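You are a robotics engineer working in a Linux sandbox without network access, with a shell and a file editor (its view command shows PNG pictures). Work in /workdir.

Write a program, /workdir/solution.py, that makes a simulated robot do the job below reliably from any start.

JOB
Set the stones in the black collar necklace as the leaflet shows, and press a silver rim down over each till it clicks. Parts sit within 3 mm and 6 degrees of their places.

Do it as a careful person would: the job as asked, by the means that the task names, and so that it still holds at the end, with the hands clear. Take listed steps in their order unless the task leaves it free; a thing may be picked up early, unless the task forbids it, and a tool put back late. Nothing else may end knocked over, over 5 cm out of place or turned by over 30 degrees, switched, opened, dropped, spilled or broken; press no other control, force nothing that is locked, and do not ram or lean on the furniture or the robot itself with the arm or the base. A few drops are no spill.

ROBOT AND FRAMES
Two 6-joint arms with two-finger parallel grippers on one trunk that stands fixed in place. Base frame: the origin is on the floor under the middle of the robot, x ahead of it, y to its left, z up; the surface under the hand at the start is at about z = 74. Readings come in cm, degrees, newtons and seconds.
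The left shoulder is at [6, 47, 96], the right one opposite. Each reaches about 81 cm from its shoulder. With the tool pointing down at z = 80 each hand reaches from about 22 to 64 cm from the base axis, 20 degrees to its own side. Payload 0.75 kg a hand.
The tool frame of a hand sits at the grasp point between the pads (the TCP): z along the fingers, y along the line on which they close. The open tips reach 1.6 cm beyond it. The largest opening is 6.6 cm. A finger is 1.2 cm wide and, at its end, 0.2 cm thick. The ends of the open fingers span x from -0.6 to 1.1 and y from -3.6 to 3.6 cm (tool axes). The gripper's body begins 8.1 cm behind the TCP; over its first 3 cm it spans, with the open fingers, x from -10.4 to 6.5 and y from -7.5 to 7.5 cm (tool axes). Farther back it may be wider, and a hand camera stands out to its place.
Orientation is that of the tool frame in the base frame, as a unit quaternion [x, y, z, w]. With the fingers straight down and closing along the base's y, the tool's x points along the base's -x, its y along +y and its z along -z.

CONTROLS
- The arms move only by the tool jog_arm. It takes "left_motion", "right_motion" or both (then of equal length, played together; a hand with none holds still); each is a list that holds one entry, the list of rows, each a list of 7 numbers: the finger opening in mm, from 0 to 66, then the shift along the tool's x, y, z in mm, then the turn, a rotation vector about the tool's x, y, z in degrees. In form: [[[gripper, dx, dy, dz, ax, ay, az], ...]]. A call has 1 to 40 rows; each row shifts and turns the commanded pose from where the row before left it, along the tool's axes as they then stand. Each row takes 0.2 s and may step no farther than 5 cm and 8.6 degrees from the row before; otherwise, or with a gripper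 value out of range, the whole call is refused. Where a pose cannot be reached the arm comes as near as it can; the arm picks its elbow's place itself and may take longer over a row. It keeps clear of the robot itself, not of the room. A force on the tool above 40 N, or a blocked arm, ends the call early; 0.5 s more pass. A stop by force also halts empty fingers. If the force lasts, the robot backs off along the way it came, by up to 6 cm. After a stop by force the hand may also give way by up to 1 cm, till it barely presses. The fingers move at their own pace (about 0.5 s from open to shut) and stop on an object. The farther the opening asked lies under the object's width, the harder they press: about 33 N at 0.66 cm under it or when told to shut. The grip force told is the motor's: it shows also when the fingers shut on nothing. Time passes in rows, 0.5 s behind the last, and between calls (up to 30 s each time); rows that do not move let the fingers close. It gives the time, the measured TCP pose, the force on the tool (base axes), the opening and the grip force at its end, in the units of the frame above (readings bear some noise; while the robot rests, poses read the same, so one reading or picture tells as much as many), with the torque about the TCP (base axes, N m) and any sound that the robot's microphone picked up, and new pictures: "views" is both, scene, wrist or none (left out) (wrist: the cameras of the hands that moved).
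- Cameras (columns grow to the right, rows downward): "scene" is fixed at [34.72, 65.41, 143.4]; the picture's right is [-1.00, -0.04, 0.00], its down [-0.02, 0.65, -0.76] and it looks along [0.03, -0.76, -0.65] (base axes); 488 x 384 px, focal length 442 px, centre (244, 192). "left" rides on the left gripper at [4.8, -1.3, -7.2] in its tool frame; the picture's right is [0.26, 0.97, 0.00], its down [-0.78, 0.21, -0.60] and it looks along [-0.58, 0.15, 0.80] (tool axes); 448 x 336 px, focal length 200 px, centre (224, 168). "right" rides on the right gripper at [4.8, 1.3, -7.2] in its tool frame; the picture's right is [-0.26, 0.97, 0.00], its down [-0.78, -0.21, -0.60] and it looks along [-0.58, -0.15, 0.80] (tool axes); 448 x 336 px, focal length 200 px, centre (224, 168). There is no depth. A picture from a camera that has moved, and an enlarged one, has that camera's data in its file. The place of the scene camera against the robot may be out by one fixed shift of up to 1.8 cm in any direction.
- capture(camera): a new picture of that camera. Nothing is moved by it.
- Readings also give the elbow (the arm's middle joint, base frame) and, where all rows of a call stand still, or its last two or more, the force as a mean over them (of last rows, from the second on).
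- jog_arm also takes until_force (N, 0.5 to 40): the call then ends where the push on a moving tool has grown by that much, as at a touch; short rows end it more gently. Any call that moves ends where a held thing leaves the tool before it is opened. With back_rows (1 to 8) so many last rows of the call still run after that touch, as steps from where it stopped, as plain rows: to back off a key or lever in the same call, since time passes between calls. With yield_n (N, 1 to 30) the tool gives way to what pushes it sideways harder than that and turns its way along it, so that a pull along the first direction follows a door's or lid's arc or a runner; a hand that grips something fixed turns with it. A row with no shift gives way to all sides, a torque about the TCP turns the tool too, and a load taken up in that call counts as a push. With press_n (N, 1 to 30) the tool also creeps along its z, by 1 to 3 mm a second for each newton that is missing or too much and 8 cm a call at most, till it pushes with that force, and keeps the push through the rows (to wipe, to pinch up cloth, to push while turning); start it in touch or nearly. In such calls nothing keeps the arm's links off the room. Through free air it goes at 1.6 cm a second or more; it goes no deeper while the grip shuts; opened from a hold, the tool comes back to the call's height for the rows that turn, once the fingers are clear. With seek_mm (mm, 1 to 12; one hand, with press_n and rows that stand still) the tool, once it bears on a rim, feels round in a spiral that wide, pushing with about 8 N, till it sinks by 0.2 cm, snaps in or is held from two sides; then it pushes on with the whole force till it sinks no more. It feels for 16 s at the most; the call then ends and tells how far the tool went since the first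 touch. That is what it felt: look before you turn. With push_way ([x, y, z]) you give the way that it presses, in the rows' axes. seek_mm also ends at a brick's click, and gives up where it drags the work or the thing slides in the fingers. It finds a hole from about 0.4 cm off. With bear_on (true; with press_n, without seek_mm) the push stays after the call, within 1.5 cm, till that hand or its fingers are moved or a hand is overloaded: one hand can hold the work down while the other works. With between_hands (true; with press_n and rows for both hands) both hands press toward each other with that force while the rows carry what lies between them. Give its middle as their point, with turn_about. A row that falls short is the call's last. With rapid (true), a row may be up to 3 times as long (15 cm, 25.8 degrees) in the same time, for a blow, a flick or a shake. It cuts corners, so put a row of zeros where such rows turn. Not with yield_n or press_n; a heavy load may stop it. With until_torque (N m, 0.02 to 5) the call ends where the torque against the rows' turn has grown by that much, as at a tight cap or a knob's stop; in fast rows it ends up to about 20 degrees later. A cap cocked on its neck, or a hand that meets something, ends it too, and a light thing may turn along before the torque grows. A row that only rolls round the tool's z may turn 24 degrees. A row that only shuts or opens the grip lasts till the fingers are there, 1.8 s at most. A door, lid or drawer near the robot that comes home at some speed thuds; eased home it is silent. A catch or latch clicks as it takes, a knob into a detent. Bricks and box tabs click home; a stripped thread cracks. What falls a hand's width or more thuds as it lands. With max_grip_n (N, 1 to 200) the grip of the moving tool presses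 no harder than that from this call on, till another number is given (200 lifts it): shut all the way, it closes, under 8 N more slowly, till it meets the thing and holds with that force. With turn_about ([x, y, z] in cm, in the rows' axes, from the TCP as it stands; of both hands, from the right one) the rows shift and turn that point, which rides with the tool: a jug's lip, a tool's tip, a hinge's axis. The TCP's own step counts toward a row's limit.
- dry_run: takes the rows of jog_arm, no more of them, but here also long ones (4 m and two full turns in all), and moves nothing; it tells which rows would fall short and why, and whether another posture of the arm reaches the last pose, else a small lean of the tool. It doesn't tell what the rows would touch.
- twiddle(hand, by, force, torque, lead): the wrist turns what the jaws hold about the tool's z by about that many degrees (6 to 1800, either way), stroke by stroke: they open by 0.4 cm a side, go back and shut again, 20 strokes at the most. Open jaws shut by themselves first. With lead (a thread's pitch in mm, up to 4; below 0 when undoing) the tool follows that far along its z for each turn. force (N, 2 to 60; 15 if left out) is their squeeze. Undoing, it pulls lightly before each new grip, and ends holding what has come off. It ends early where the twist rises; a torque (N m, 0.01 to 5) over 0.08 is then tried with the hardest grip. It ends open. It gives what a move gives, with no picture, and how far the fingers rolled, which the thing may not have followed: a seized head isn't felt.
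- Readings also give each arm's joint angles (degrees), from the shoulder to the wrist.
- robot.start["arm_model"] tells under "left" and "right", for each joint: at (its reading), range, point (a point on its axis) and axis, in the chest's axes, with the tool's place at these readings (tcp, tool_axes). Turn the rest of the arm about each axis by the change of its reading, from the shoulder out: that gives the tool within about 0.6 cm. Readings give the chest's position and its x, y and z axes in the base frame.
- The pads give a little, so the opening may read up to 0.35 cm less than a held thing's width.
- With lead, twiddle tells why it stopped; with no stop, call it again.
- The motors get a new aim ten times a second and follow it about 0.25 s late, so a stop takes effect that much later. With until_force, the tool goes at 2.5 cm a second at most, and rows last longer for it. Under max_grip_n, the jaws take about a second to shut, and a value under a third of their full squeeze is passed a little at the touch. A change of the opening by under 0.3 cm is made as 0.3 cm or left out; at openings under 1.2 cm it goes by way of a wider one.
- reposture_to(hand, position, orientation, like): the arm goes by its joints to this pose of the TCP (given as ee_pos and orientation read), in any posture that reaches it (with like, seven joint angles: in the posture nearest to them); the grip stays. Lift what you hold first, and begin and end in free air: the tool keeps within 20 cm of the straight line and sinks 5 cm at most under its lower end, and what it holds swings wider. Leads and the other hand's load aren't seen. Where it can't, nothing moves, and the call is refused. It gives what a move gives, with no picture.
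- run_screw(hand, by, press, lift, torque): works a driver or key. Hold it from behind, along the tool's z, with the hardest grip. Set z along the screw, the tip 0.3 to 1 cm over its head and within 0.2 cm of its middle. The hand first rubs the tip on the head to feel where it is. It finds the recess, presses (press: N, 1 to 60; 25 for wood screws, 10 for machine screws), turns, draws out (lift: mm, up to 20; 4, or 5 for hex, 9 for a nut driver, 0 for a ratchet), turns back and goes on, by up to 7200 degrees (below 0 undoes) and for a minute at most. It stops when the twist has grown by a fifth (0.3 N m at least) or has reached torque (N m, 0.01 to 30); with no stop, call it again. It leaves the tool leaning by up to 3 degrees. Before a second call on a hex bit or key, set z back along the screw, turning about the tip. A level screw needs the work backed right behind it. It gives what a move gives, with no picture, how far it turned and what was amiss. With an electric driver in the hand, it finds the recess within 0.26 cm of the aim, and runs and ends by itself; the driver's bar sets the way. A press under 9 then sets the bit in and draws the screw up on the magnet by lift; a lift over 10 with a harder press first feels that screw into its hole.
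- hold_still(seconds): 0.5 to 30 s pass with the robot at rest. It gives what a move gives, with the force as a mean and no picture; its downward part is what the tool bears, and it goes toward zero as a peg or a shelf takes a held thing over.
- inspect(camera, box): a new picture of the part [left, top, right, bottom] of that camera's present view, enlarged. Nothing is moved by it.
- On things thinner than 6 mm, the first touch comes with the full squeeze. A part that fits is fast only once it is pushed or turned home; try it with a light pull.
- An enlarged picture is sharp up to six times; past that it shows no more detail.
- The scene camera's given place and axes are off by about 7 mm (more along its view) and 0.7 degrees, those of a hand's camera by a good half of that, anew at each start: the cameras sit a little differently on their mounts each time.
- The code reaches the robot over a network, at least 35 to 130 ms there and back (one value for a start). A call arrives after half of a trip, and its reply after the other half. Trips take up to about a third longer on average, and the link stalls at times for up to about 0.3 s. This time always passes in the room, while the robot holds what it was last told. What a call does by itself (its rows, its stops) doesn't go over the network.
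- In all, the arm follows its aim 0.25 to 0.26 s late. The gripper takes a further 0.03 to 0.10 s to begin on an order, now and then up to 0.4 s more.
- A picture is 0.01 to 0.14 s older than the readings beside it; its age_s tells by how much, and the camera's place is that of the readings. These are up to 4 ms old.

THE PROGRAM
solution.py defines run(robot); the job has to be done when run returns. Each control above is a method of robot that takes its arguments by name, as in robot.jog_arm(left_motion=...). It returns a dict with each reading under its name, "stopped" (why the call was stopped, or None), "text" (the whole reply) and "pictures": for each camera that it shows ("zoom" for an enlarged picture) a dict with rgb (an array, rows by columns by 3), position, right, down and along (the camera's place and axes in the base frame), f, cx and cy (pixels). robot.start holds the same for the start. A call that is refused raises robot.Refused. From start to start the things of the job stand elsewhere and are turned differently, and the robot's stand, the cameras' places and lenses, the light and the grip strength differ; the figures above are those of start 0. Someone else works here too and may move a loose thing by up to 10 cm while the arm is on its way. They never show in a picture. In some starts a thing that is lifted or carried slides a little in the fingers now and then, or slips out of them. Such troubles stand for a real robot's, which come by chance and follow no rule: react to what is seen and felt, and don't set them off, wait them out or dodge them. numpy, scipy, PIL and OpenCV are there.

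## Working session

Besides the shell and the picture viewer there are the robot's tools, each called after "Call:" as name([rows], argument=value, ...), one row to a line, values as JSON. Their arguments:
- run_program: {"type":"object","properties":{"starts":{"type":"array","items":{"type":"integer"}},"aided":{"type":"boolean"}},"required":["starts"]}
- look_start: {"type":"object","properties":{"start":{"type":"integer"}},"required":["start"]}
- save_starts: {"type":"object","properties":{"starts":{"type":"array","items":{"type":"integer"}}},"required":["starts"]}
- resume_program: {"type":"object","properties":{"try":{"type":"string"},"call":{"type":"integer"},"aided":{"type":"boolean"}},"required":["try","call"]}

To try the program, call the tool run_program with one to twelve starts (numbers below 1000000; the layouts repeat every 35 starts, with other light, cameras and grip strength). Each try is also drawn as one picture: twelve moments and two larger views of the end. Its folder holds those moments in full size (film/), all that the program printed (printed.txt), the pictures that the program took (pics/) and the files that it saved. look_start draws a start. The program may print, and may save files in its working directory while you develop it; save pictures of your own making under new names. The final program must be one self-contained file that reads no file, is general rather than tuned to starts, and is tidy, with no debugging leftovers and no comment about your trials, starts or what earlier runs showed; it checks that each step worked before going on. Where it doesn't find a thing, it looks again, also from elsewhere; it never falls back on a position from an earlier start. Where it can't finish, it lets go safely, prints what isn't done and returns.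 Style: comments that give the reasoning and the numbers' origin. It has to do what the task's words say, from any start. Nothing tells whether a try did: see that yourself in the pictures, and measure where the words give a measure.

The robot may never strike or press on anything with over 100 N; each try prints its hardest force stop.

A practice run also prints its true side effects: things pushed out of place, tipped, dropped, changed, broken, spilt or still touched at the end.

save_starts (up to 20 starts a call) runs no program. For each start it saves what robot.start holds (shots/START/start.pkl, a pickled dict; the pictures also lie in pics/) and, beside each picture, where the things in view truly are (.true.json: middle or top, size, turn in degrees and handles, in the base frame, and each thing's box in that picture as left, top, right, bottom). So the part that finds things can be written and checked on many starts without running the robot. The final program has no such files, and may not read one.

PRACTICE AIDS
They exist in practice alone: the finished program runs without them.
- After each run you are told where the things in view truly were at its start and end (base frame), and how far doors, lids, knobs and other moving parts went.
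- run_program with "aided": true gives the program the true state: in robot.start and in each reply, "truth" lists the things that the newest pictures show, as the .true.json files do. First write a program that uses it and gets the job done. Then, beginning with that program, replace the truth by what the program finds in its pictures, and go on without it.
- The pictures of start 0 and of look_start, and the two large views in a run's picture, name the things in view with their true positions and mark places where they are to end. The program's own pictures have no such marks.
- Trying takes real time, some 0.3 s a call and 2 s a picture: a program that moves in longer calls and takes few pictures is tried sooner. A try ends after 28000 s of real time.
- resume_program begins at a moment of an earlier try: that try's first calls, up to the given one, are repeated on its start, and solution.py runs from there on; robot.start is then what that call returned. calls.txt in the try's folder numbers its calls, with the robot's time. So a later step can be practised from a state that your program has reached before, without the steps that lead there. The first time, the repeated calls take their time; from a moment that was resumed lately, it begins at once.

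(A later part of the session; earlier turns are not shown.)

```bash
cd /workdir/dev; cat src/30_arm.py src/35_room.py
```

```text
# ---------------------------------------------------------------- one arm
# A joint stands still while its aim lies within this many degrees of it (friction over stiffness, measured
# as half the lost motion when the joint is reversed).
FRICTION = np.array([.15, 1.13, .46, .13, .24, .23])
# What the joints may lie off their corrected readings (degrees): the wrist has play that no reading shows.
PLAY = np.array([.1, .1, .1, .4, .4, .4])
STIFFNESS = np.array([43, 265, 227, 10.4, 37, 10.4])  # N m per radian, from the force told against the lag
WIDE = 6.6


class Halted(Exception):
    """A move ended early."""


def camera_pose(shot):
    axes = np.array([shot["right"], shot["down"], shot["along"]]).T
    return np.array(shot["position"], float), Rotation.from_matrix(axes).as_matrix()


def sag(side, q):
    """How far (degrees) the weight of the links pulls each joint past its aim; fitted to the readings at rest."""
    reach = np.stack(links(side, q)[:3], -2)[..., :2] - SHOULDER[side][:2]
    shoulder = np.linalg.norm(reach, axis=-1) @ [.0178, .015, .007]
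    return shoulder[..., None] * np.eye(6)[1] + .35 * np.eye(6)[2]


class Arm:
    """Poses are true ones as far as they are known: the joints' readings are corrected by self.offsets."""

    def __init__(self, robot, side):
        self.robot, self.side = robot, side
        self.offsets, self.bias = np.zeros(6), np.zeros(6)
        self.opening = WIDE
        self.read(robot.start)
        self.told_mount = relative(forward(side, self.q), camera_pose(robot.start["pictures"][side]))
        self.mount = self.told_mount
        self.aim = self.q - sag(side, self.q)

    def read(self, reply):
        self.reply, self.width = reply, reply[self.side + "_width"]
        q = np.array(reply[self.side + "_joint angles"])[REAL_JOINTS]
        pose = np.array(reply[self.side + "_ee_pos"]), Rotation.from_quat(reply[self.side + "_orientation"]).as_matrix()
        # Joints and pose are both rounded; weighted by their rounding errors they give the joints more finely.
        weights = 1 / np.array([.004] * 3 + [.033] * 3)
        system = np.vstack([jacobian(self.side, q) * weights[:, None], np.eye(6) / .03])
        misses = np.r_[twist_between(forward(self.side, q), pose) * weights, np.zeros(6)]
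        self.q = q + np.linalg.lstsq(system, misses, rcond=None)[0]

    @property
    def pose(self):
        return forward(self.side, self.q + self.offsets)

    @property
    def lag(self):
        """How far each joint's aim pulls ahead of it."""
        return self.aim + sag(self.side, self.q) - self.bias - self.q

    def joints_for(self, pose):
        return inverse(self.side, *pose) - self.offsets

    def restart(self, q):
        """Go by the joints; unlike rows, this tells the robot its aim outright."""
        position, axes = forward(self.side, q)
        self.read(self.robot.reposture_to(hand=self.side, position=position.tolist(), like=np.insert(q, 2, 0).tolist(),
                                          orientation=Rotation.from_matrix(axes).as_quat().tolist()))
        self.aim = q

    def send(self, aims, **options):
        """Take the aim through these joint angles, one row each unless a row would be too long."""
        rows, last = [], self.aim
        for aim in aims:
            for n in range(1, 99):
                position, axes = forward(self.side, np.linspace(last, aim, n + 1))
                shifts = np.einsum("nji,nj->ni", axes[:-1], np.diff(position, axis=0)) * 10
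                turns = rotation_vector(np.swapaxes(axes[:-1], 1, 2) @ axes[1:])
                if np.linalg.norm(shifts, axis=1).max() < 49 and np.linalg.norm(turns, axis=1).max() < 8.5:
                    break
            rows += np.c_[np.full(n, self.opening * 10), shifts, turns].tolist()
            last = aim
        for first in range(0, len(rows), 40):
            self.read(self.robot.jog_arm(**{self.side + "_motion": [rows[first:first + 40]]}, **options))
            why = self.reply["stopped"] or next((key for key in self.reply if "out of reach" in key), None)
            if why:
                self.aim = self.q - sag(self.side, self.q)
                raise Halted(why)
        self.aim = last

    def follow(self, path):
        """Run along these joint angles, each joint's aim leading by its friction. Ends within some mm."""
        steps = np.diff(np.vstack([self.q, path]), axis=0)
        lead = np.empty_like(path)
        last = np.clip(self.lag, -FRICTION, FRICTION)
        for i, step in enumerate(steps):
            lead[i] = last = np.where(abs(step) > .01, np.sign(step) * FRICTION, last)
        aims = path - sag(self.side, path) + lead + self.bias * [0, 1, 0, 0, 0, 0]
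        # At rest no joint is left pulling, or it would creep on; only the shoulder stays ready to go down.
        rest = aims[-1] - lead[-1] + FRICTION * [0, .7, 0, 0, 0, 0]
        self.send([*aims, aims[-1], aims[-1], rest])
        self.bias = np.where(abs(steps[-1]) > .01, aims[-1] + sag(self.side, self.q) - self.q - lead[-1], self.bias)

    def ease(self, goal, touching=False, pace=.25):
        """Bring the TCP straight to a near goal. The commanded orientation has coarse steps, so it is left as it is;
        the shift is chosen such that the joints which friction lets go of take the TCP there."""
        way = goal - self.pose[0]
        moves = jacobian(self.side, self.q + self.offsets)[:3]
        position, axes = forward(self.side, self.aim)
        per_shift = np.linalg.inv(jacobian(self.side, self.aim))[:, :3]
        lag, before = self.lag, self.q
        rows = int(np.linalg.norm(way) / pace) + 1
        moved, aims = np.zeros(6), []
        for row in range(1, rows + 1):
            shift = np.zeros(3)
            for _ in range(150):
                pull = lag + per_shift @ shift
                slide = pull - np.clip(pull, -FRICTION, FRICTION)
                miss = way * row / rows - moves @ (moved + slide)
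                if miss @ miss < .01 ** 2:
                    break
                shift += .4 * miss
            lag, moved, position = pull - slide, moved + slide, position + shift
            aims.append(inverse(self.side, position, axes))
        self.send([*aims, aims[-1]])
        if touching:
            return
        # A joint that moved is at the edge of its friction, and none can be past it.
        lag = np.where(abs(self.q - before) > .04 + .2 * FRICTION * [0, .2, 1, 0, 0, 0],
                       np.sign(self.q - before) * FRICTION, np.clip(self.lag, -FRICTION, FRICTION))
        self.bias += .6 * (self.lag - lag)

    def push(self, base, newtons):
        """Lead the aim from base so far that the soft joints press the fingertips straight down with that force."""
        motion = jacobian(self.side, self.q + self.offsets)
        lever = motion[2] + np.cross(np.radians(motion[3:].T), self.pose[1][:, 2] * TIP_Z)[:, 2]
        torques = -newtons * np.degrees(lever) / 100
        aim = base + np.degrees(torques / STIFFNESS)
        self.send([*np.linspace(self.aim, aim, 4)[1:], aim, aim])

    def grip(self, opening):
        self.opening = min(opening, WIDE)
        self.send([self.aim] * 3)

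    def look(self, point, half_height, margin=.08):
        """An enlarged picture that shows at least so many cm round the point, the fingers masked with that margin."""
        full = self.robot.start["pictures"][self.side]
        size = np.array(full["rgb"].shape[1::-1])
        local = relative(compose(self.pose, self.mount), (point, np.eye(3)))[0]
        # Past six times there is no more detail.
        half = size / 2 * np.clip(half_height * full["f"] / local[2] / (size[1] / 2), 1 / 6, 1)
        middle = np.clip(local[:2] / local[2] * full["f"] + [full["cx"], full["cy"]], half, size - half)
        box = np.round(np.r_[middle - half, middle + half]).astype(int).tolist()
        shot = self.robot.inspect(camera=self.side, box=box)["pictures"]["zoom"]
        # The joints creep a little after a move; the camera's told pose says where they have got to.
        q = inverse(self.side, *compose(camera_pose(shot), relative(self.told_mount, ORIGIN)))
        tool = forward(self.side, q + self.offsets)
        picture = Picture(shot, compose(tool, self.mount))
        picture.q, picture.tool = q, tool
        if margin:
            for side in (1, -1):
                corners = np.vstack([finger_section(side, self.width, back, margin) for back in (0, 7)])
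                picture.block(corners @ tool[1].T + tool[0])
        return picture

    def doubt(self, point):
        """Covariance of the pose in which a thing at that point is seen, from the play in the joints."""
        motion = jacobian(self.side, self.q)
        motion[:3] += np.cross(np.radians(motion[3:].T), point - self.pose[0]).T
        return motion @ np.diag(PLAY ** 2) @ motion.T + np.diag([.03 ** 2] * 3 + [.1 ** 2] * 3)
# ---------------------------------------------------------------- what stands where, and room for the hand
@dataclass(eq=False)
class Part:
    kind: Kind
    pose: tuple
    cup: object = None      # the cup that it sits in or on, once it is home
    failures: int = 0

    @property
    def axis(self):
        return self.pose[1][:, 2]

    @property
    def middle(self):
        return self.pose[0] + self.axis * self.kind.height / 2

    @property
    def tilt(self):
        return angle_between(self.axis, UP)


@dataclass(eq=False)
class Cup:
    size: int
    angle: float
    stone: Part = None
    rim: Part = None

    def pose(self, collar, z):
        return compose(collar, (on_collar(self.angle, CUP_CIRCLE, z), np.eye(3)))


def hand_points(opening):
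    """Points on the fingers and on the low edges of the gripper's body, in the tool frame."""
    points = []
    for side in (1, -1):
        for back in (0, .3, .6, 1, 1.5, 2.2, 3.2, 4.5, 6):
            inner_back, outer_back, inner_front, outer_front = finger_section(side, opening, back)
            points += [inner_back, inner_front, *np.linspace(outer_back, outer_front, 4)]
    points += [[x, y, -8.1] for x in (-10.4, 6.5) for y in np.linspace(-7.5, 7.5, 13)]
    return np.array(points + [[x, y, -16] for x in (-10.4, 9) for y in (-7.5, 7.5)])


def above(across, up):
    """Distance to a thing that reaches down to the table, from the distances to its side and to its top."""
    return np.where((across > 0) & (up > 0), np.hypot(across, up), np.maximum(across, up))


class Room:
    def __init__(self, collar):
        self.collar = collar
        self.parts = []
        self.cups = [Cup(size, angle) for size, a in enumerate(CUP_ANGLES) for angle in sorted({a, -a})]

    def local(self, points):
        return (points - self.collar[0]) @ self.collar[1]

    def beside_board(self, points):
        """Distance from the board's edge, below zero on the board."""
        return (abs(self.local(points)[..., :2] - BOARD_MIDDLE) - BOARD_HALF).max(-1)

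    def ground(self, point):
        return self.collar[0][2] - BOARD_THICK * (self.beside_board(point) > 0)

    def before_leaflet(self, points):
        """The leaflet rises from just behind the board and leans back by 28 degrees; a lamp stands to its left."""
        x, y, z = np.moveaxis(self.local(points), -1, 0)
        return BOARD_MIDDLE[0] + BOARD_HALF[0] + .5 + np.where(y < 24, .46 * (z + BOARD_THICK), 0) - x

    def posts(self, without=()):
        """Everything on the table and the board as upright cylinders: x, y, top and radius."""
        posts = [(*self.collar[0] + DISC_TOP * UP, 10)]
        posts += [(*cup.pose(self.collar, CUP_TOP)[0], STONE_RADII[cup.size] + CUP_WALL)
                  for cup in self.cups if cup not in without]
        for part in self.parts:
            if part in without:
                continue
            kind = part.kind
            if kind.hue and part.tilt < 10:
                posts += [(*part.pose[0] + SHOULDER_HEIGHT * UP, kind.radius),
                          (*part.pose[0] + kind.height * UP, kind.radius - LEDGE - .1)]
            else:
                hull = kind.hull(part.pose)
                posts.append((*part.middle[:2], hull[:, 2].max(), np.linalg.norm((hull - part.middle)[:, :2], axis=1).max()))
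        return np.array(posts)

    def gaps(self, points, without=()):
        """Distance of points from the nearest thing that stands up from the ground beside them."""
        gaps = self.before_leaflet(points)
        low = points[..., 2] < self.collar[0][2] + 5
        near, posts = points[low], self.posts(without)
        gap = above(np.linalg.norm(near[:, None, :2] - posts[:, :2], axis=2) - posts[:, 3], near[:, 2:] - posts[:, 2])
        gaps[low] = np.minimum(gaps[low], gap.min(1))
        return gaps

    def headroom(self, poses):
        """How far the open hand stays from the leaflet and above all that lies about."""
        points = poses[0][..., None, :] + CORNERS @ np.swapaxes(poses[1], -1, -2)
        return np.minimum(self.before_leaflet(points), points[..., 2] - self.collar[0][2] - TALLEST).min(-1)


TALLEST = 2.4   # cm over the board: a large rim on its edge beside it, or any part lying on it, is no higher
CORNERS = np.array([[x, y, z] for xs, width, z in (((-.2, .9), 3.6, TIP_Z), ((-10.4, 6.5), 7.5, -8.1), ((-10.4, 9), 7.5, -16))
                    for x in xs for y in (width, -width)])


def strain(q):
    """How awkward a posture is; infinite where the arm can't take it or follows its aim badly."""
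    _, shoulder, elbow, forearm, wrist, roll = np.moveaxis(q, -1, 0)
    with np.errstate(invalid="ignore"):
        # Nearly stretched, or with the wrist nearly straight, small steps of the hand need large ones of the joints.
        fine = (shoulder < 67) & (elbow > 34) & (elbow < 165) & (abs(forearm) < 100) & (wrist > 18) & (wrist < 120) \
            & (abs(roll) < 168)
    cost = (np.maximum(60 - elbow, 0) / 15) ** 2 + (np.maximum(35 - wrist, 0) / 12) ** 2 + (forearm / 70) ** 2 \
        + (np.maximum(abs(roll) - 150, 0) / 20) ** 2 + (np.maximum(elbow - 140, 0) / 15) ** 2
    return np.where(fine, cost, np.inf)


def effort(q, other):
    """About the seconds that the arm takes between two postures."""
    return (abs(q - other) * [1.5, 1.5, 1.5, 1, 1, 1]).max(-1) / 40


def route(arm, room, start, goal):
    """Joint angles along a free way on which the TCP goes straight if it can, or None."""
    q = np.linspace(start, goal, 21)
    position, axes = forward(arm.side, q + arm.offsets)
    line = np.linspace(position[0], position[-1], 21)
    need = min(room.headroom((position[[0, -1]], axes[[0, -1]])).min() - .3, 1)
    for share, rise in ((1, 0), (1, 2), (.5, 3), (0, 3), (.5, 6), (0, 6), (0, 10)):
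        way = position + share * (line - position) + rise * np.sin(np.linspace(0, np.pi, 21))[:, None] * UP
        path = arm.joints_for((way, axes))
        with np.errstate(invalid="ignore"):
            smooth = abs(np.diff(path, axis=0)).max() < 25 and path[:, 2].min() > min(start[2], goal[2], 32) - 1 \
                and (path > Q_MIN + 2).all() and (path < Q_MAX - 2).all() and path[:, 4].min() > min(start[4], 12) - 1
        if smooth and room.headroom((way, axes)).min() > need:
            # Rows of at most 3.5 cm and 7.5 degrees.
            turns = np.linalg.norm(rotation_vector(np.swapaxes(axes[:-1], 1, 2) @ axes[1:]), axis=1)
            rows = np.r_[0, np.cumsum(np.maximum(np.linalg.norm(np.diff(way, axis=0), axis=1) / 3.5, turns / 7.5) + 1e-6)]
            at = np.linspace(0, rows[-1], int(np.ceil(rows[-1])) + 1)[1:]
            return np.stack([np.interp(at, rows, column) for column in path.T], 1)
    return None


def travel(arm, room, pose):
    """Through free air to a pose; where there is no direct way, by way of the arm drawn in."""
    goal = arm.joints_for(pose)
    path = route(arm, room, arm.q, goal)
    if path is None:
        drawn_in = np.r_[(arm.q[0] + goal[0]) / 2, 5, 105, 0, 60, (arm.q[5] + goal[5]) / 2]
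        legs = [route(arm, room, a, b) for a, b in ((arm.q, drawn_in), (drawn_in, goal))]
        if any(leg is None for leg in legs):
            raise Halted("no free way")
        path = np.vstack(legs)
    arm.follow(path)


# In the hand camera's picture, this ray (column 224, row 70) passes well over the fingertips.
CLEAR_RAY = unit([0, -.49, 1])


def views(arm, room, point, distance, headroom=1.):
    """Postures from which the camera sees a point at that distance: joints, tool poses, sight lines and strain."""
    heading, lean = (grid.ravel() for grid in np.meshgrid(np.arange(0, 360, 12), np.arange(-54, 43, 6)))
    axes = tool_axes(heading, lean)
    sight = axes @ arm.mount[1] @ CLEAR_RAY
    position = point - distance * sight - axes @ arm.mount[0]
    q = arm.joints_for((position, axes))
    cost = np.where(room.headroom((position, axes)) > headroom, strain(q), np.inf)
    good = np.isfinite(cost)
    return q[good], list(zip(position[good], axes[good])), sight[good], cost[good]
```

```bash
cd /workdir/dev; cat src/40_calibrate.py src/50_find.py src/60_plan.py xsetup.py x13.py; cat vis.py sm.py core.py truth.py
```

```text
# ---------------------------------------------------------------- calibration
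def finger_outline(opening):
    """The edges that the camera sees against the table: the fingers' ends and the two edges that run back."""
    pieces = []
    for side in (1, -1):
        inner_back, _, inner_front, outer_front = finger_section(side, opening, 0)
        far = finger_section(side, opening, 2)
        pieces.append(polyline([far[0], inner_back, inner_front, outer_front, far[3]], .08))
    return joined(pieces)


def fit_mount(arm):
    """Correct the camera's place on the hand by where it sees the fingertips; says whether it found them."""
    tips = compose(arm.pose, (TIP_Z * UP, np.eye(3)))[0]
    picture = arm.look(tips, 3.6, margin=0)
    outline = finger_outline(arm.width)
    position, axes = picture.tool
    guesses = [(position + depth * picture.pose[1][:, 2], axes) for depth in (-.8, -.4, 0, .4, .8)]
    guess = picture.slide(lambda pose: placed(outline, pose), guesses, 1.3, 3)[0][1]
    fit = align(picture, lambda pose: placed(outline, pose), guess, [1, 1, 1, .4, .4, .4], (8, 5, 3, 2, 2))
    if fit.matched < .75 * fit.length or fit.length < 6:
        return False
    arm.mount = relative(fit.pose, picture.pose)
    return True


def collar_at(pose):
    return placed(COLLAR, pose)


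def search_collar(picture, middle, reach, turns):
    """The collar in a picture, within reach of a point and turned by one of these angles, or None."""
    level = picture.levelled(middle, reach + 11, 8)
    guesses = [(middle + height * UP, turn(2, angle)) for angle in turns for height in (-1, 0, 1)]
    scale = picture.scale(middle)
    fits = [align(picture, collar_at, guess, [1, 1, 1, 4, 4, 4], (.5 * scale, .4 * scale, .25 * scale, .15 * scale, 3, 2, 2))
            for _, guess in level.slide(collar_at, guesses, reach, 2)[:3]]
    best = max(fits, key=lambda fit: fit.matched)
    return best if best.matched > max(.6 * best.length, 20) else None


def calibrate(arms, room, sightings):
    """Find the joints' offsets and the collar's pose that explain all sightings (arm, picture, fit) best."""
    seen = []
    for arm, picture, fit, doubt in sightings:
        weights = np.linalg.cholesky(np.linalg.inv(np.linalg.inv(fit.information) + doubt)).T
        seen.append((arms.index(arm), picture.q, relative(picture.pose, fit.pose), weights))
    offsets = [arm.offsets for arm in arms]

    def misses(x):
        collar = x[:3], turn(2, x[3])
        # The task gives the table's height, and says that the wrist is out by degrees and the rest by less.
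        out = [[(x[2] - TABLE_GUESS - BOARD_THICK) / .3], x[4:] / np.tile([1, 1, 1, 3, 3, 3], len(arms))]
        for i, q, in_camera, weights in seen:
            camera = compose(forward(arms[i].side, q + x[4 + 6 * i:10 + 6 * i]), arms[i].mount)
            out.append(weights @ twist_between(compose(camera, in_camera), collar))
        return np.concatenate(out)

    first = np.r_[room.collar[0], rotation_vector(room.collar[1])[2], *offsets]
    x = least_squares(misses, first, loss="soft_l1", f_scale=2, max_nfev=12).x
    room.collar = x[:3], turn(2, x[3])
    for i, arm in enumerate(arms):
        arm.offsets = x[4 + 6 * i:10 + 6 * i]


TABLE_GUESS = 74.
# ---------------------------------------------------------------- finding the parts
def refit(picture, kind, pose, reach, spread):
    """The part's pose in a close picture, when it lies within reach (cm) of this one."""
    def outline_at(at):
        return kind.outline(at, picture.pose[0])

    scale, sight = picture.scale(pose[0]), unit(pose[0] - picture.pose[0])
    guesses = [(pose[0] + depth * spread[2] * sight, pose[1]) for depth in (-1, 0, 1)]
    guess = picture.slide(outline_at, guesses, reach, max(2, int(.05 * scale)))[0][1]
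    return align(picture, outline_at, guess, spread, np.maximum(np.array([.12, .09, .06, .045, .03, .03]) * scale, 1.5))


def track_collar(arm, room, picture):
    """The collar as this picture shows it to this arm, the parts on it masked."""
    for part in room.parts:
        if part.cup:
            picture.block(part.kind.hull(part.pose, .05))
    scale = picture.scale(room.collar[0])
    guess = picture.slide(collar_at, [room.collar], 1, 2)[0][1]
    return align(picture, collar_at, guess, 2 * arm.doubt(room.collar[0]) + np.diag([.1, .1, .1, .1, .1, .3]) ** 2,
                 (.2 * scale, .12 * scale, 3, 2, 2), room.collar)
# ---------------------------------------------------------------- choosing a grasp
GRIP_HEIGHT = .5    # on the part's axis: within its straight wall and about at its centre of mass
TIP_GAP = .25       # the fingertips stay this far over the part's base, so that it can enter its cup
HEADINGS = np.arange(0, 360, 7.5)


def grip_point(part_pose):
    return part_pose[0] + GRIP_HEIGHT * part_pose[1][:, 2]


def rest_height(kind, tilt):
    """Height of the grip point over level ground that the part touches with this tilt."""
    radius, height = kind.profile.T
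    return (radius * abs(np.sin(np.radians(tilt))) + (GRIP_HEIGHT - height) * np.cos(np.radians(tilt))).max()


def pad_point(leans, depths):
    """Where the grip point goes in the tool frame: as far inside the pads as it can while, at each lean, the
    fingertips reach no more than the depth below it."""
    x, back = (grid.ravel() for grid in np.meshgrid(np.arange(-.2, .9, .02), np.arange(0, .7, .02)))
    inside = np.min([back, x - TIP_BACK + SLOPE_BACK * back, TIP_FRONT + SLOPE_FRONT * back - x], 0)
    merit = np.minimum(inside, .45) - .05 * (abs(x - .35) + back)
    for lean, depth in zip(np.radians(leans), depths):
        below = back * np.cos(lean) + np.maximum((x - TIP_BACK) * np.sin(lean), (x - TIP_FRONT) * np.sin(lean))
        merit -= 10 * np.maximum(below - depth, 0)
    best = merit.argmax()
    return np.array([x[best], 0, TIP_Z - back[best]])


def flop(arm, q):
    """Near 1 where the hand's weight doesn't hold the wrist to one side of its play, so that it may swing unseen."""
    _, wrist, tcp, axes = links(arm.side, q)
    elbow = links(arm.side, q)[0]
    moment = np.cross(tcp + axes @ [-2, 0, -10] - wrist, UP)
    forearm = unit(wrist - elbow)
    about = np.stack([forearm, unit(np.cross(forearm, axes[..., 2]))])
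    return np.exp(-((about * moment).sum(-1) / .8) ** 2).sum(0)


def stance_cost(arm, room, point, axes, pad, opening, without, ground):
    """What speaks against holding a grip point there with each of these tool axes; infinite where it can't be."""
    position = point - axes @ pad
    q = arm.joints_for((position, axes))
    cost = strain(q) + strain(arm.joints_for((position + HOVER * UP, axes))) * 0
    good = np.flatnonzero(np.isfinite(cost))
    cost = np.where(np.isfinite(cost), cost, np.inf)
    if len(good):
        local = hand_points(opening)
        points = position[good, None] + local @ np.swapaxes(axes[good], 1, 2)
        gaps = room.gaps(points, without)
        board = above(room.beside_board(points), points[..., 2] - room.collar[0][2])
        body = local[:, 2] < -8
        floor = np.minimum(board, points[..., 2] - room.collar[0][2] + BOARD_THICK)
        fingers = np.minimum(gaps, board if ground < room.collar[0][2] - .5 else np.inf)[:, ~body].min(1)
        hand = np.minimum(gaps, floor)[:, body].min(1)
        cost[good] += np.where((fingers > -.05) & (hand > .15), 0, np.inf) + flop(arm, q[good]) * .7 \
            + 6 * np.exp(-np.maximum(fingers, -.05) / .15) + 5 * np.exp(-np.maximum(hand, 0) / .5)
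    return cost


HOVER = 3.5


@dataclass
class Plan:
    cost: float
    arm: Arm
    pick_axes: np.ndarray
    pad: np.ndarray
    opening: float
    place_axes: np.ndarray
    place_point: np.ndarray = None


def seat(part, cup):
    return CUP_FLOOR if part.kind.hue else PLATE_TOP


def plan_direct(arms, room, part, cup):
    """The best way to take a part that lies flat to its cup in one go, or None."""
    plans, kind = [], part.kind
    target = cup.pose(room.collar, seat(part, cup) + GRIP_HEIGHT)[0]
    for arm in arms:
        for lean in range(-36, 39, 3):
            axes = tool_axes(HEADINGS, lean)
            pad = pad_point([lean], [GRIP_HEIGHT - TIP_GAP])
            place = stance_cost(arm, room, target, axes, pad, 2 * kind.radius + .3, (part, cup, cup.stone), np.inf)
            if not np.isfinite(place).any():
                continue
            for spare in (1.2, .6):
                pick = stance_cost(arm, room, grip_point(part.pose), axes, pad, 2 * kind.radius + spare, (part,),
                                   room.ground(part.middle))
                cost = pick.min() + place.min() + ((lean - 22) / 30) ** 2 + (1.2 - spare) * 2
                if np.isfinite(cost):
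                    plans.append(Plan(cost, arm, axes[pick.argmin()], pad, 2 * kind.radius + spare, axes[place.argmin()]))
    return min(plans, key=lambda plan: plan.cost, default=None)
import pickle,time
np.set_printoptions(suppress=True,precision=2,linewidth=220)
OUT=open('out.txt','w',buffering=1); LOG=[]
def P(*a): print(*a,file=OUT)
def keep(tag,arm,pic,**k):
    LOG.append(dict(tag=tag,side=arm.side,shot=dict(rgb=pic.rgb,f=pic.focal,cx=pic.centre[0]+.5,cy=pic.centre[1]+.5),pose=pic.pose,free=np.packbits(pic.free),tool=pic.tool,q=pic.q,width=arm.width,**k))
def park(arm): return np.array([28,-42.*MIRROR[arm.side],97]),turn(1,180)
def setup(robot):
    arms=[Arm(robot,h) for h in MIRROR]; room=Room((np.array([56,0,75.1]),np.eye(3))); S=[]
    for a in arms:
        a.restart(inverse(a.side,*park(a))); a.grip(4.5); ok=fit_mount(a); P('mount',ok,twist_between(a.told_mount,a.mount))
    for a in arms:
        used=[]
        for i,dist in enumerate((42,34,26,20,20,17)):
            pt=room.collar[0]+room.collar[1]@[-2,0,.5]
            q,poses,sight,cost=views(a,room,pt,dist,4)
            if not len(q): P('no view',dist); continue
            cost=cost+.2*effort(q,a.q)+(angle_between(sight,-UP)/(45 if i else 25))**2
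            if used: cost=cost-np.min([np.linalg.norm((q-u)*[1,1,1,1,1,.3],axis=1) for u in used],0)/15
            k=cost.argmin(); travel(a,room,poses[k]); used.append(q[k]); t=time.process_time()
            pic=a.look(pt,11 if S else 24,.15)
            f=search_collar(pic,room.collar[0],4 if S else 22,np.arange(-6,7,3)+rotation_vector(room.collar[1])[2] if S else np.arange(0,360,5))
            if f is None: P('no collar'); keep('nocollar',a,pic); continue
            keep('collar',a,pic,fit=f.pose)
            P(a.side,dist,q[k].round(0),'%.0f/%.0f'%(f.matched,f.length),twist_between(room.collar,f.pose))
            if not S: room.collar=(f.pose[0],turn(2,rotation_vector(f.pose[1])[2]))
            S.append((a,pic,f,a.doubt(f.pose[0]))); calibrate(arms,room,S); P('   ',a.offsets,room.collar[0],'cpu %.1f'%(time.process_time()-t))
        travel(a,room,park(a))
    return arms,room
exec_marker=None
def snap(pic,outs,name):
    im=np.ascontiguousarray((pic.rgb*(.6+.4*pic.free[...,None])).astype(np.uint8))
    for o in outs:
        for u in pic.project(o[0]):
            if 0<=u[0]<447 and 0<=u[1]<335: im[int(u[1]+.5),int(u[0]+.5)]=(0,255,0)
    N[0]+=1; cv2.putText(im,'%d %s'%(N[0],name),(3,14),0,.5,(255,255,0),1); cv2.imwrite('s%03d.png'%N[0],im[:,:,::-1])
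N=[0]
def tr(a,p):
    T=[t for t in a.reply.get('truth',[]) if t['name'].startswith(p.kind.name.split()[0]) and t['name'].endswith(p.kind.name.split()[-1])]
    return [(t['centre'],t['tilt']) for t in T if np.linalg.norm(np.array(t['centre'])-a.pose[0])<8]
def st(a): r=a.reply; h=a.side; return 'F %s w %.2f gf %.0f %s'%(np.array(r.get(h+'_mean force',r[h+'_wrist_force'])),a.width,r[h+'_grasp_force'],[(k,v) for k,v in r.items() if 'sound' in k or 'click' in k or 'heard' in k or (k not in('text','truth') and 'click' in str(v))])
def down(a,room,pose):
    a.follow(route(a,room,a.q,a.joints_for(pose)))
def do(arms,room,part,cup):
    t=time.process_time(); pl=plan_direct(arms,room,part,cup); k=part.kind
    if pl is None: P(k.name,'no plan'); return False
    a=pl.arm; P('##',k.name,cup.angle,a.side,'cost %.1f'%pl.cost,'lean %.0f'%angle_between(pl.pick_axes[:,2],-UP),pl.pad,'cpu %.1f'%(time.process_time()-t))
    for o in arms:
        if o is not a and abs(o.pose[0][1])<35: travel(o,room,park(o))
    at=lambda R,h=0:(grip_point(part.pose)-R@pl.pad+h*UP,R)
    a.opening=pl.opening; travel(a,room,at(pl.pick_axes,4))
    for h in (1.3,.5):
        pic=a.look(part.middle,3); f=refit(pic,k,part.pose,1.2,[.4,.4,.4,1,1,1]); snap(pic,[k.outline(f.pose,pic.pose[0])],'pick'); keep('pick',a,pic,fit=f.pose,kind=k.name)
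        P(' fit %.1f/%.1f'%(f.matched,f.length),f.pose[0]-part.pose[0],'z %.2f'%f.pose[0][2]); part.pose=(f.pose[0],np.eye(3))
        if h>1: down(a,room,at(pl.pick_axes,h))
    for h in (.5,0): a.ease(at(a.pose[1],h)[0])
    P(' err',at(a.pose[1])[0]-a.pose[0],st(a)); a.grip(2*k.radius-.8); P(' shut',st(a),tr(a,part)); held=relative(a.pose,part.pose); held[0][1]=0
    a.ease(a.pose[0]+.6*UP); down(a,room,(a.pose[0]+3*UP,a.pose[1]))
    def inhand(pic,held):
        f=refit(pic,k,compose(pic.tool,held),.5,[.15,.15,.15,4,4,4]); h=relative(pic.tool,f.pose); P(' held %.1f/%.1f'%(f.matched,f.length),twist_between(held,h)); return h,f
    pic=a.look(compose(a.pose,held)[0],2.5); held,f=inhand(pic,held); snap(pic,[k.outline(f.pose,pic.pose[0])],'held'); keep('held',a,pic,fit=f.pose,kind=k.name); P(st(a))
    collar=room.collar; goal=lambda R,h:(cup.pose(collar,seat(part,cup)+h)[0]-R@held[0],R)
    travel(a,room,goal(pl.place_axes,3.5)); top=.9 if k.hue else 1.7
    for h in (top,top-.3):
        pic=a.look(cup.pose(collar,1)[0],6); held,f=inhand(pic,held); keep('place',a,pic,fit=f.pose,kind=k.name); pic.block(k.hull(f.pose,.05)); fc=track_collar(a,room,pic); snap(pic,[k.outline(f.pose,pic.pose[0]),collar_at(fc.pose)],'place')
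        P(' collar %.0f/%.0f'%(fc.matched,fc.length),cup.pose(fc.pose,1)[0]-cup.pose(collar,1)[0],tr(a,part)); collar=fc.pose
        if h==top: down(a,room,goal(pl.place_axes,h))
    for i in range(4):
        a.ease(goal(a.pose[1],top-.3)[0]); e=a.pose[0]-goal(a.pose[1],0)[0]; P(' hover',e)
        if np.hypot(*e[:2])<.06: break
    for h in ((.2,-.1,-.3) if k.hue else (.9,.5,.1,-.2)):
        z0=a.pose[0][2]; g=goal(a.pose[1],h)[0]; a.ease(g,touching=h<.3); P(' down',h,a.pose[0]-goal(a.pose[1],0)[0],a.lag,st(a),tr(a,part))
    if not k.hue:
        base=a.aim
        for F in (4,8,12,16,20,24,28):
            a.push(base,F); P(' push',F,a.pose[0]-goal(a.pose[1],0)[0],st(a),tr(a,part))
            if 'click' in a.reply['text']: P(a.reply['text'][-400:]); break
        pic=a.look(cup.pose(collar,1)[0],3); snap(pic,[],'pressed'); a.push(base,0); P(' unpush',a.pose[0]-goal(a.pose[1],0)[0],st(a))
    a.ease(a.pose[0],touching=True); a.grip(2*k.radius+.4); P(' open',a.pose[0]-goal(a.pose[1],0)[0],st(a),tr(a,part))
    pic=a.look(cup.pose(collar,1)[0],3); snap(pic,[],'open')
    a.ease(a.pose[0]+.9*UP); P(' up',a.pose[0]-goal(a.pose[1],0)[0]); down(a,room,(a.pose[0]+3*UP,a.pose[1]))
    part.cup=cup; part.pose=cup.pose(room.collar,seat(part,cup))
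    if k.hue: cup.stone=part
    pic=a.look(cup.pose(collar,1)[0],4); snap(pic,[k.outline(part.pose,pic.pose[0])],'after'); keep('after',a,pic,fit=part.pose,kind=k.name); P(' after',tr(a,part),'t',a.reply['time'])
    return True
def run(robot):
    arms,room=setup(robot); K={k.name.replace(' rim',' silver rim'):k for k in STONES+RIMS+SPARES}
    for t in robot.start['truth']:
        if t['name'] in K: k=K[t['name']]; p=Part(k,(np.array(t['centre'])-k.height/2*UP,np.eye(3))); p.flat=t['tilt']<3; room.parts.append(p)
    try:
      n=0
      for k in STONES[:3]+RIMS[:3]:
        for cup in room.cups:
            if cup.size==k.size and (cup.stone is None)==bool(k.hue):
                for p in room.parts:
                    if p.kind is k and p.flat and not p.cup and do(arms,room,p,cup): break
    finally: pickle.dump(LOG,open('log.pkl','wb'))
    for a in arms: travel(a,room,park(a))
from core import *
def draw(pic,outlines,s=2,cols=((0,255,0),(255,0,255),(0,255,255))):
    im=cv2.resize((pic.rgb*(.6+.4*pic.free[...,None])).astype(np.uint8),None,fx=s,fy=s,interpolation=cv2.INTER_CUBIC)
    for o,c in zip(outlines,cols*10):
        for u in pic.project(o[0]):
            if abs(u).max()<3000: cv2.circle(im,(int((u[0]+.5)*s*16-8),int((u[1]+.5)*s*16-8)),14,c,-1,cv2.LINE_AA,4)
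    return im
def campose(c): return np.array(c['position'],float),Rotation.from_matrix(np.array([c['right'],c['down'],c['along']]).T).as_matrix()

def unpack(e):
    p=Picture(e['shot'],e['pose']); p.free=np.unpackbits(e['free']).reshape(p.free.shape); p.tool=e['tool']; p.q=e['q']; return p
import sys,glob,cv2; sys.path.insert(0,'/workdir/dev')
from mont import mont
# usage: sm.py rundir cols scale first last   (montage of the program's own sNNN.png)
d=sys.argv[1]; a,b=int(sys.argv[4]),int(sys.argv[5])
mont([cv2.imread(f)[:,:,::-1] for f in sorted(glob.glob(d+'/s[0-9]*.png')) if a<=int(f.split('/')[-1][1:4])<=b],int(sys.argv[2]),'/workdir/dev/m.png',float(sys.argv[3]))
import glob,os
_d=os.path.dirname(__file__)
for _f in sorted(glob.glob(_d+'/src/[0-8]*.py')): exec(compile(open(_f).read(),_f,'exec'))
np.set_printoptions(suppress=True,precision=3,linewidth=220)
import json,glob
def truth(s):
    T={}
    for c in ('scene','left','right'):
        for t in json.load(open(f'/workdir/shots/{s}/pics/000_{c}.true.json'))['things']:
            T[(t['name'],tuple(t['centre']))]=t
    return list(T.values())
if __name__=='__main__':
    import collections
    for s in range(35):
        T=truth(s)
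        print(s,len(T),' | '.join(f"{''.join(w[:2] for w in t['name'].split())} {t['centre'][0]:.0f},{t['centre'][1]:.0f},{t['centre'][2]:.1f}"+(f" T{t['tilt']}" if t['tilt'] else '') for t in T))
    print(collections.Counter((t['name'],tuple(t['size'])) for s in range(35) for t in truth(s)))
```

```bash
cd /workdir; cat runs/017_start21/out.txt | cut -c1-220 | head -120; ls runs/017_start21 | head -60
```

```text
mount True [ 0.13  0.03 -0.59 -0.22  0.11  0.37]
mount True [-0.33 -0.08  0.73 -0.17 -0.08  0.15]
left 42 [ 30.  23.  64.  21.  71. 135.] 108/113 [ 1.52 -1.76  0.92 -2.87 -0.23  2.31]
    [-0.   -0.17 -0.04 -2.09  1.81 -0.12] [57.02  0.38 75.06] cpu 1.2
left 34 [  58.   16.  101.  -39.   32. -118.] 93/110 [-0.1  -0.41  0.19 -1.4   0.32 -0.57]
    [ 0.   -0.07 -0.06 -1.86  1.97 -2.03] [56.84  0.14 75.04] cpu 0.1
left 26 [  53.   44.   52.  -15.   64. -133.] 94/100 [ 0.07 -0.02  0.06 -0.4  -0.01 -0.11]
    [ 0.01 -0.11  0.04 -1.98  2.06 -1.89] [56.85  0.27 75.01] cpu 0.1
left 20 [  29.   42.   88.   84.   32. -107.] 76/98 [ 0.2   0.15  0.25  0.07 -0.54  0.14]
    [ 0.03  0.02 -0.12 -2.2   2.19 -1.39] [56.97  0.39 75.04] cpu 0.1
left 20 [ 38.  41.  74.  26.  31. -37.] 72/83 [ 0.12  0.07  0.08 -0.05 -0.11 -0.17]
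    [ 0.04  0.04 -0.13 -2.23  2.2  -1.33] [57.    0.41 75.04] cpu 0.1
left 17 [ 53.  47.  70. -43.  36.  73.] 85/95 [ 0.16  0.23  0.23 -0.01 -0.29  0.1 ]
    [ 0.11  0.08 -0.11 -2.15  2.16 -1.48] [56.92  0.36 75.01] cpu 0.1
right 42 [ 34.  19.  68.  14.  67. 152.] 103/112 [-0.98  0.8   0.06  2.74  3.64 -2.63]
    [ 1.58 -0.05 -0.06 -3.27 -0.88 -1.98] [57.15  0.58 75.  ] cpu 0.2
right 34 [  57.   15.   98.  -36.   37. -118.] 91/110 [ 0.13 -0.23  0.01  0.27  0.03 -0.12]
    [ 1.65  0.29 -0.47 -3.28 -0.85 -2.19] [57.27  0.65 74.94] cpu 0.2
right 26 [  48.   41.   56.   -8.   63. -149.] 90/99 [-0.09 -0.14 -0.05 -0.12  0.24 -0.02]
    [ 1.67  0.3  -0.46 -3.32 -0.92 -2.15] [57.26  0.64 74.94] cpu 0.2
right 20 [  27.   40.   90.   86.   35. -108.] 72/97 [-0.06 -0.06  0.03  0.02 -0.06  0.22]
    [ 1.73  0.26 -0.46 -3.35 -0.92 -2.03] [57.23  0.62 74.97] cpu 0.2
right 20 [ 36.  39.  76.  27.  34. -36.] 73/88 [-0.16 -0.01 -0.02  0.08  0.12  0.12]
    [ 1.73  0.26 -0.44 -3.4  -0.95 -1.99] [57.22  0.59 74.95] cpu 0.2
right 17 [ 51.  49.  61. -29.  47.  61.] 81/93 [-0.19 -0.02 -0.02  0.12  0.2   0.06]
    [ 1.69  0.26 -0.44 -3.43 -0.93 -2.03] [57.21  0.55 74.96] cpu 0.2
## large purple stone 0 left cost 1.7 lean 27 [-0.   0.   1.4] cpu 0.3
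 fit 16.2/20.1 [-0.4   0.7  -0.08] z 75.07
 fit 16.4/20.4 [-0.03 -0.06  0.  ] z 75.07
 err [0.12 0.07 0.11] F [ 3.1 -3.1  3.4] w 3.81 gf 0 []
 shut F [ 0.84 -0.85  5.44] w 2.46 gf 29 [] [([63.3, 18.5, 75.8], 0)]
 held 11.4/15.3 [ 0.02 -0.01  0.02  2.06  0.35  0.11]
F [10.1 -5.1 -0.2] w 2.46 gf 30 []
 held 11.9/15.2 [ 0.   -0.    0.01  0.23  0.05 -0.14]
 collar 24/26 [-0.29  0.07 -0.03] [([49.3, -0.3, 80.3], 0)]
 held 12.3/14.4 [ 0.01 -0.01 -0.03  0.44 -0.66  0.86]
 collar 25/27 [ 0.   -0.03  0.04] [([49.0, 0.0, 76.9], 1)]
 hover [-0.01 -0.07  0.54]
 hover [ 0.05 -0.1   0.66]
 hover [-0.05 -0.01  0.55]
 down 0.2 [ 0.08 -0.17  0.5 ] [-0.17  1.28  0.66 -0.02 -0.34 -0.38] F [ 0.6 -1.2  8.5] w 2.46 gf 29 [] [([48.9, -0.3, 76.6], 0)]
 down -0.1 [ 0.12 -0.22  0.5 ] [-0.18  1.54  0.7  -0.04 -0.37 -0.37] F [ 3.9 -2.8  9. ] w 2.46 gf 29 [] [([49.0, -0.3, 76.6], 1)]
 down -0.3 [ 0.21 -0.26  0.5 ] [-0.12  1.69  0.72 -0.21 -0.28 -0.44] F [ 3.5 -3.7 10. ] w 2.46 gf 30 [] [([49.1, -0.4, 76.6], 1)]
 open [ 0.25 -0.25  0.58] F [-7.28  7.09  3.69] w 2.96 gf 0 [] [([49.1, -0.3, 76.4], 14)]
 up [ 0.31 -0.32  1.73]
 after [([49.1, -0.3, 76.4], 14)] t 102.2
## medium teal stone -27 left cost 2.2 lean 33 [-0.   0.   1.4] cpu 0.3
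 fit 11.3/14.8 [-0.09  0.43  0.06] z 75.16
 fit 12.4/16.4 [-0.01 -0.   -0.02] z 75.14
 err [-0.04 -0.03 -0.03] F [-13.1  12.9   4.8] w 3.36 gf 0 []
 shut F [-6.27  6.52  3.57] w 2.06 gf 29 [] [([53.4, 18.6, 75.7], 0), ([46.0, 18.8, 75.7], 0)]
 held 9.2/12.5 [ 0.19  0.02  0.1  -0.87  1.07 -0.13]
F [-2.9  2.9 -0.1] w 2.06 gf 30 []
 held 9.8/12.1 [ 0.02 -0.04 -0.03  2.33  0.18  1.67]
 collar 27/31 [-0.22  0.02 -0.  ] [([50.0, -3.9, 80.0], 0)]
 held 10.6/12.1 [ 0.02 -0.   -0.02  0.25  0.84  0.11]
 collar 26/31 [-0.02 -0.02  0.02] [([49.8, -3.9, 77.0], 0)]
 hover [ 0.04 -0.01  0.62]
 down 0.2 [ 0.22 -0.16  0.58] [ 0.16  1.24 -0.12 -0.07  0.29  0.11] F [-13.3  15.5   4.6] w 2.06 gf 30 [] [([50.0, -3.9, 76.6], 1)]
 down -0.1 [ 0.29 -0.28  0.53] [-0.04  1.32  1.01 -0.33 -0.21 -0.27] F [ 4.6 -5.1  5.8] w 2.06 gf 30 [] [([50.0, -4.1, 76.5], 2)]
 down -0.3 [ 0.28 -0.29  0.53] [-0.08  1.49  1.1  -0.19 -0.41 -0.39] F [ 2.8 -2.6  8.1] w 2.06 gf 30 [] [([50.0, -4.1, 76.5], 2)]
 open [ 0.36 -0.31  0.63] F [-8.93  9.21  3.61] w 2.56 gf 0 [] [([50.1, -3.6, 76.1], 0)]
 up [ 0.53 -0.44  2.06]
 after [([50.1, -3.6, 76.1], 0)] t 139.7
## medium teal stone 27 left cost 2.4 lean 36 [-0.   0.   1.4] cpu 0.3
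 fit 10.1/12.3 [-0.31  0.57 -0.04] z 75.06
 fit 13.7/16.4 [-0.02  0.01  0.06] z 75.13
 err [-0.22 -0.   -0.28] F [-13.5   8.6   5.1] w 3.36 gf 0 []
 shut F [-9.44  5.49  4.69] w 2.06 gf 30 [] [([64.6, 24.8, 75.7], 0)]
 held 10.6/13.5 [ 0.13  0.06  0.15 -4.16  2.2  -2.4 ]
F [-3.5  1.8  1.2] w 2.06 gf 29 []
 held 10.4/12.1 [-0.01 -0.03 -0.08  1.68 -4.17  1.78]
 collar 23/32 [-0.15 -0.22 -0.05] [([50.1, 3.4, 79.8], 0)]
 held 9.4/11.5 [ 0.03 -0.01 -0.05 -0.03 -0.34  0.07]
 collar 31/43 [ 0.   -0.    0.02] [([50.1, -3.6, 76.1], 0), ([49.9, 3.1, 76.9], 0)]
 hover [ 0.03 -0.02  0.6 ]
 down 0.2 [0.16 0.05 0.61] [ 0.03  1.57 -0.53 -0.14  0.17  0.25] F [-12.   13.3   6.3] w 2.06 gf 30 [] [([50.1, 3.3, 76.5], 2)]
 down -0.1 [0.2  0.04 0.6 ] [ 0.33  1.9  -0.61 -0.34 -0.05  0.53] F [-10.6  15.3  10.4] w 2.06 gf 29 [] [([50.1, -3.7, 76.1], 0), ([50.1, 3.3, 76.5], 2)]
 down -0.3 [0.21 0.02 0.6 ] [ 0.33  2.14 -0.71 -0.28 -0.21  0.51] F [-13.9  17.8  13.2] w 2.06 gf 29 [] [([50.1, -3.7, 76.1], 0), ([50.1, 3.3, 76.5], 2)]
 open [0.24 0.13 0.55] F [-6.27  7.25  2.88] w 2.56 gf 0 [] [([50.0, 3.5, 76.1], 0)]
 up [0.21 0.2  1.17]
 after [([50.0, 3.5, 76.1], 0)] t 173.2
## small red stone -51.45 left cost 3.0 lean 36 [-0.   0.   1.4] cpu 0.2
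 fit 11.5/13.8 [-0.28  0.7  -0.08] z 75.02
 fit 11.1/13.9 [-0.01 -0.02  0.  ] z 75.03
 err [ 0.03  0.02 -0.06] F [ 1.6 -0.8  4.5] w 3.06 gf 0 []
 shut F [ 7.94 -3.14  6.25] w 1.78 gf 21 [] [([47.6, 29.3, 74.9], 90), ([43.6, 25.2, 75.7], 0)]
 held 8.8/10.9 [ 0.01  0.07 -0.04 -3.66  1.45 -2.62]
F [-13.8   5.5   0.3] w 1.78 gf 21 []
 held 8.5/10.7 [-0.04  0.01  0.02 -0.37 -1.29 -0.11]
 collar 19/24 [-0.07 -0.02 -0.04] [([52.5, -6.4, 80.2], 1)]
 held 8.6/10.2 [ 0.07 -0.01 -0.13  0.19 -0.37  0.17]
 collar 20/23 [-0.03 -0.02  0.07] [([52.1, -6.5, 76.8], 1)]
 hover [0.09 0.12 0.47]
 hover [0.12 0.06 0.81]
 hover [ 0.06 -0.01  0.75]
 hover [ 0.05 -0.04  0.6 ]
 down 0.2 [ 0.13 -0.08  0.48] [-0.16  1.29  0.55  0.37 -0.1  -0.94] F [ 10.  -10.3   8.4] w 1.79 gf 22 [] [([52.2, -6.5, 76.5], 4)]
 down -0.1 [ 0.15 -0.09  0.49] [-0.15  1.57  0.58  0.5  -0.35 -0.83] F [ 3.8 -3.9  9.6] w 1.79 gf 22 [] [([52.2, -6.5, 76.5], 4)]
 down -0.3 [ 0.26 -0.16  0.46] [ 0.15  1.15  1.07  0.6  -0.54 -0.99] F [ 5.9 -3.9  7.2] w 1.78 gf 22 [] [([52.4, -6.5, 76.4], 6)]
 open [ 0.27 -0.14  0.49] F [-14.74  14.37   4.42] w 2.27 gf 0 [] [([52.4, -6.3, 76.1], 0)]
 up [ 0.4  -0.26  2.05]
 after [([52.4, -6.3, 76.1], 0)] t 208.3
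## large rim 0 right cost 2.8 lean 27 [-0.   0.   1.4] cpu 0.5
 fit 1.9/40.1 [ 1.15 -0.46  0.33] z 74.28
 fit 3.6/40.8 [ 0.99  0.17 -0.01] z 74.27
 err [-0.01 -0.    0.04] F [-14.   -2.4   4.6] w 4.50 gf 0 []
 shut F [-9.64 -0.93  3.3 ] w 2.59 gf 0 [] [([52.7, -39.8, 74.4], 0)]
 held 1.2/32.0 [ 0.46 -0.34  0.46  0.52 -0.29 -0.06]
F [-13.2  -1.2   0.5] w 2.59 gf 0 []
 held 9.8/32.1 [ 0.05 -0.04 -0.15  0.13  1.4   0.6 ]
 collar 14/17 [-0.04 -0.06 -0.13] []
 held 11.4/32.6 [-0.21 -0.25 -0.2  -0.2  -1.07 -0.92]
 collar 16/20 [0.02 0.06 0.05] []
 hover [-0.11  0.01  1.43]
 hover [-0.04 -0.01  1.43]
 down 0.9 [0.1  0.11 1.39] [-0.14  1.29 -0.44  0.06 -0.03 -0.17] F [-15.3 -12.9   8. ] w 2.62 gf 0 [] []
 down 0.5 [0.19 0.36 1.34] [-0.16  1.25  0.55 -0.07 -0.2  -0.18] F [ 6.6  5.4 13.7] w 2.66 gf 1 [] []
 down 0.1 [0.21 0.39 1.34] [-0.22  2.14  0.57 -0.14 -0.21 -0.22] F [ 2.9  2.7 18.4] w 2.67 gf 2 [] []
 down -0.2 [0.22 0.44 1.34] [-0.23  2.4   0.67 -0.18 -0.41 -0.26] F [ 1.4  1.  20. ] w 2.67 gf 2 [] []
calls.txt
film
film.png
log.pkl
out.txt
pics
printed.txt
s001.png
s002.png
s003.png
s004.png
s005.png
s006.png
s007.png
s008.png
s009.png
s010.png
s011.png
s012.png
s013.png
s014.png
s015.png
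s016.png
s017.png
s018.png
s019.png
s020.png
s021.png
s022.png
s023.png
s024.png
s025.png
s026.png
s027.png
s028.png
s029.png
s030.png
s031.png
s032.png
s033.png
solution.py
```

```bash
cd /workdir/dev; python3 sm.py ../runs/017_start21 4 1 1 8; cat mont.py
```

```text
import sys, pickle, cv2, numpy as np
def mont(ims, cols, out, scale=1):
    h=max(i.shape[0] for i in ims); w=max(i.shape[1] for i in ims)
    rows=(len(ims)+cols-1)//cols
    M=np.zeros((rows*h,cols*w,3),np.uint8)
    for k,i in enumerate(ims):
        M[(k//cols)*h:(k//cols)*h+i.shape[0],(k%cols)*w:(k%cols)*w+i.shape[1]]=i
    if scale!=1: M=cv2.resize(M,None,fx=scale,fy=scale,interpolation=cv2.INTER_CUBIC if scale>1 else cv2.INTER_AREA)
    cv2.imwrite(out,M[:,:,::-1])
if __name__=='__main__':
    for g in range(3):
        ims=[]
        for s in range(g*12,min(35,g*12+12)):
            d=pickle.load(open(f'shots/{s}/start.pkl','rb'))
            im=d['pictures']['scene']['rgb'].copy()
            cv2.putText(im,str(s),(5,20),0,0.7,(255,255,0),2)
            ims.append(im)
        mont(ims,4,f'dev/scenes{g}.png')
```

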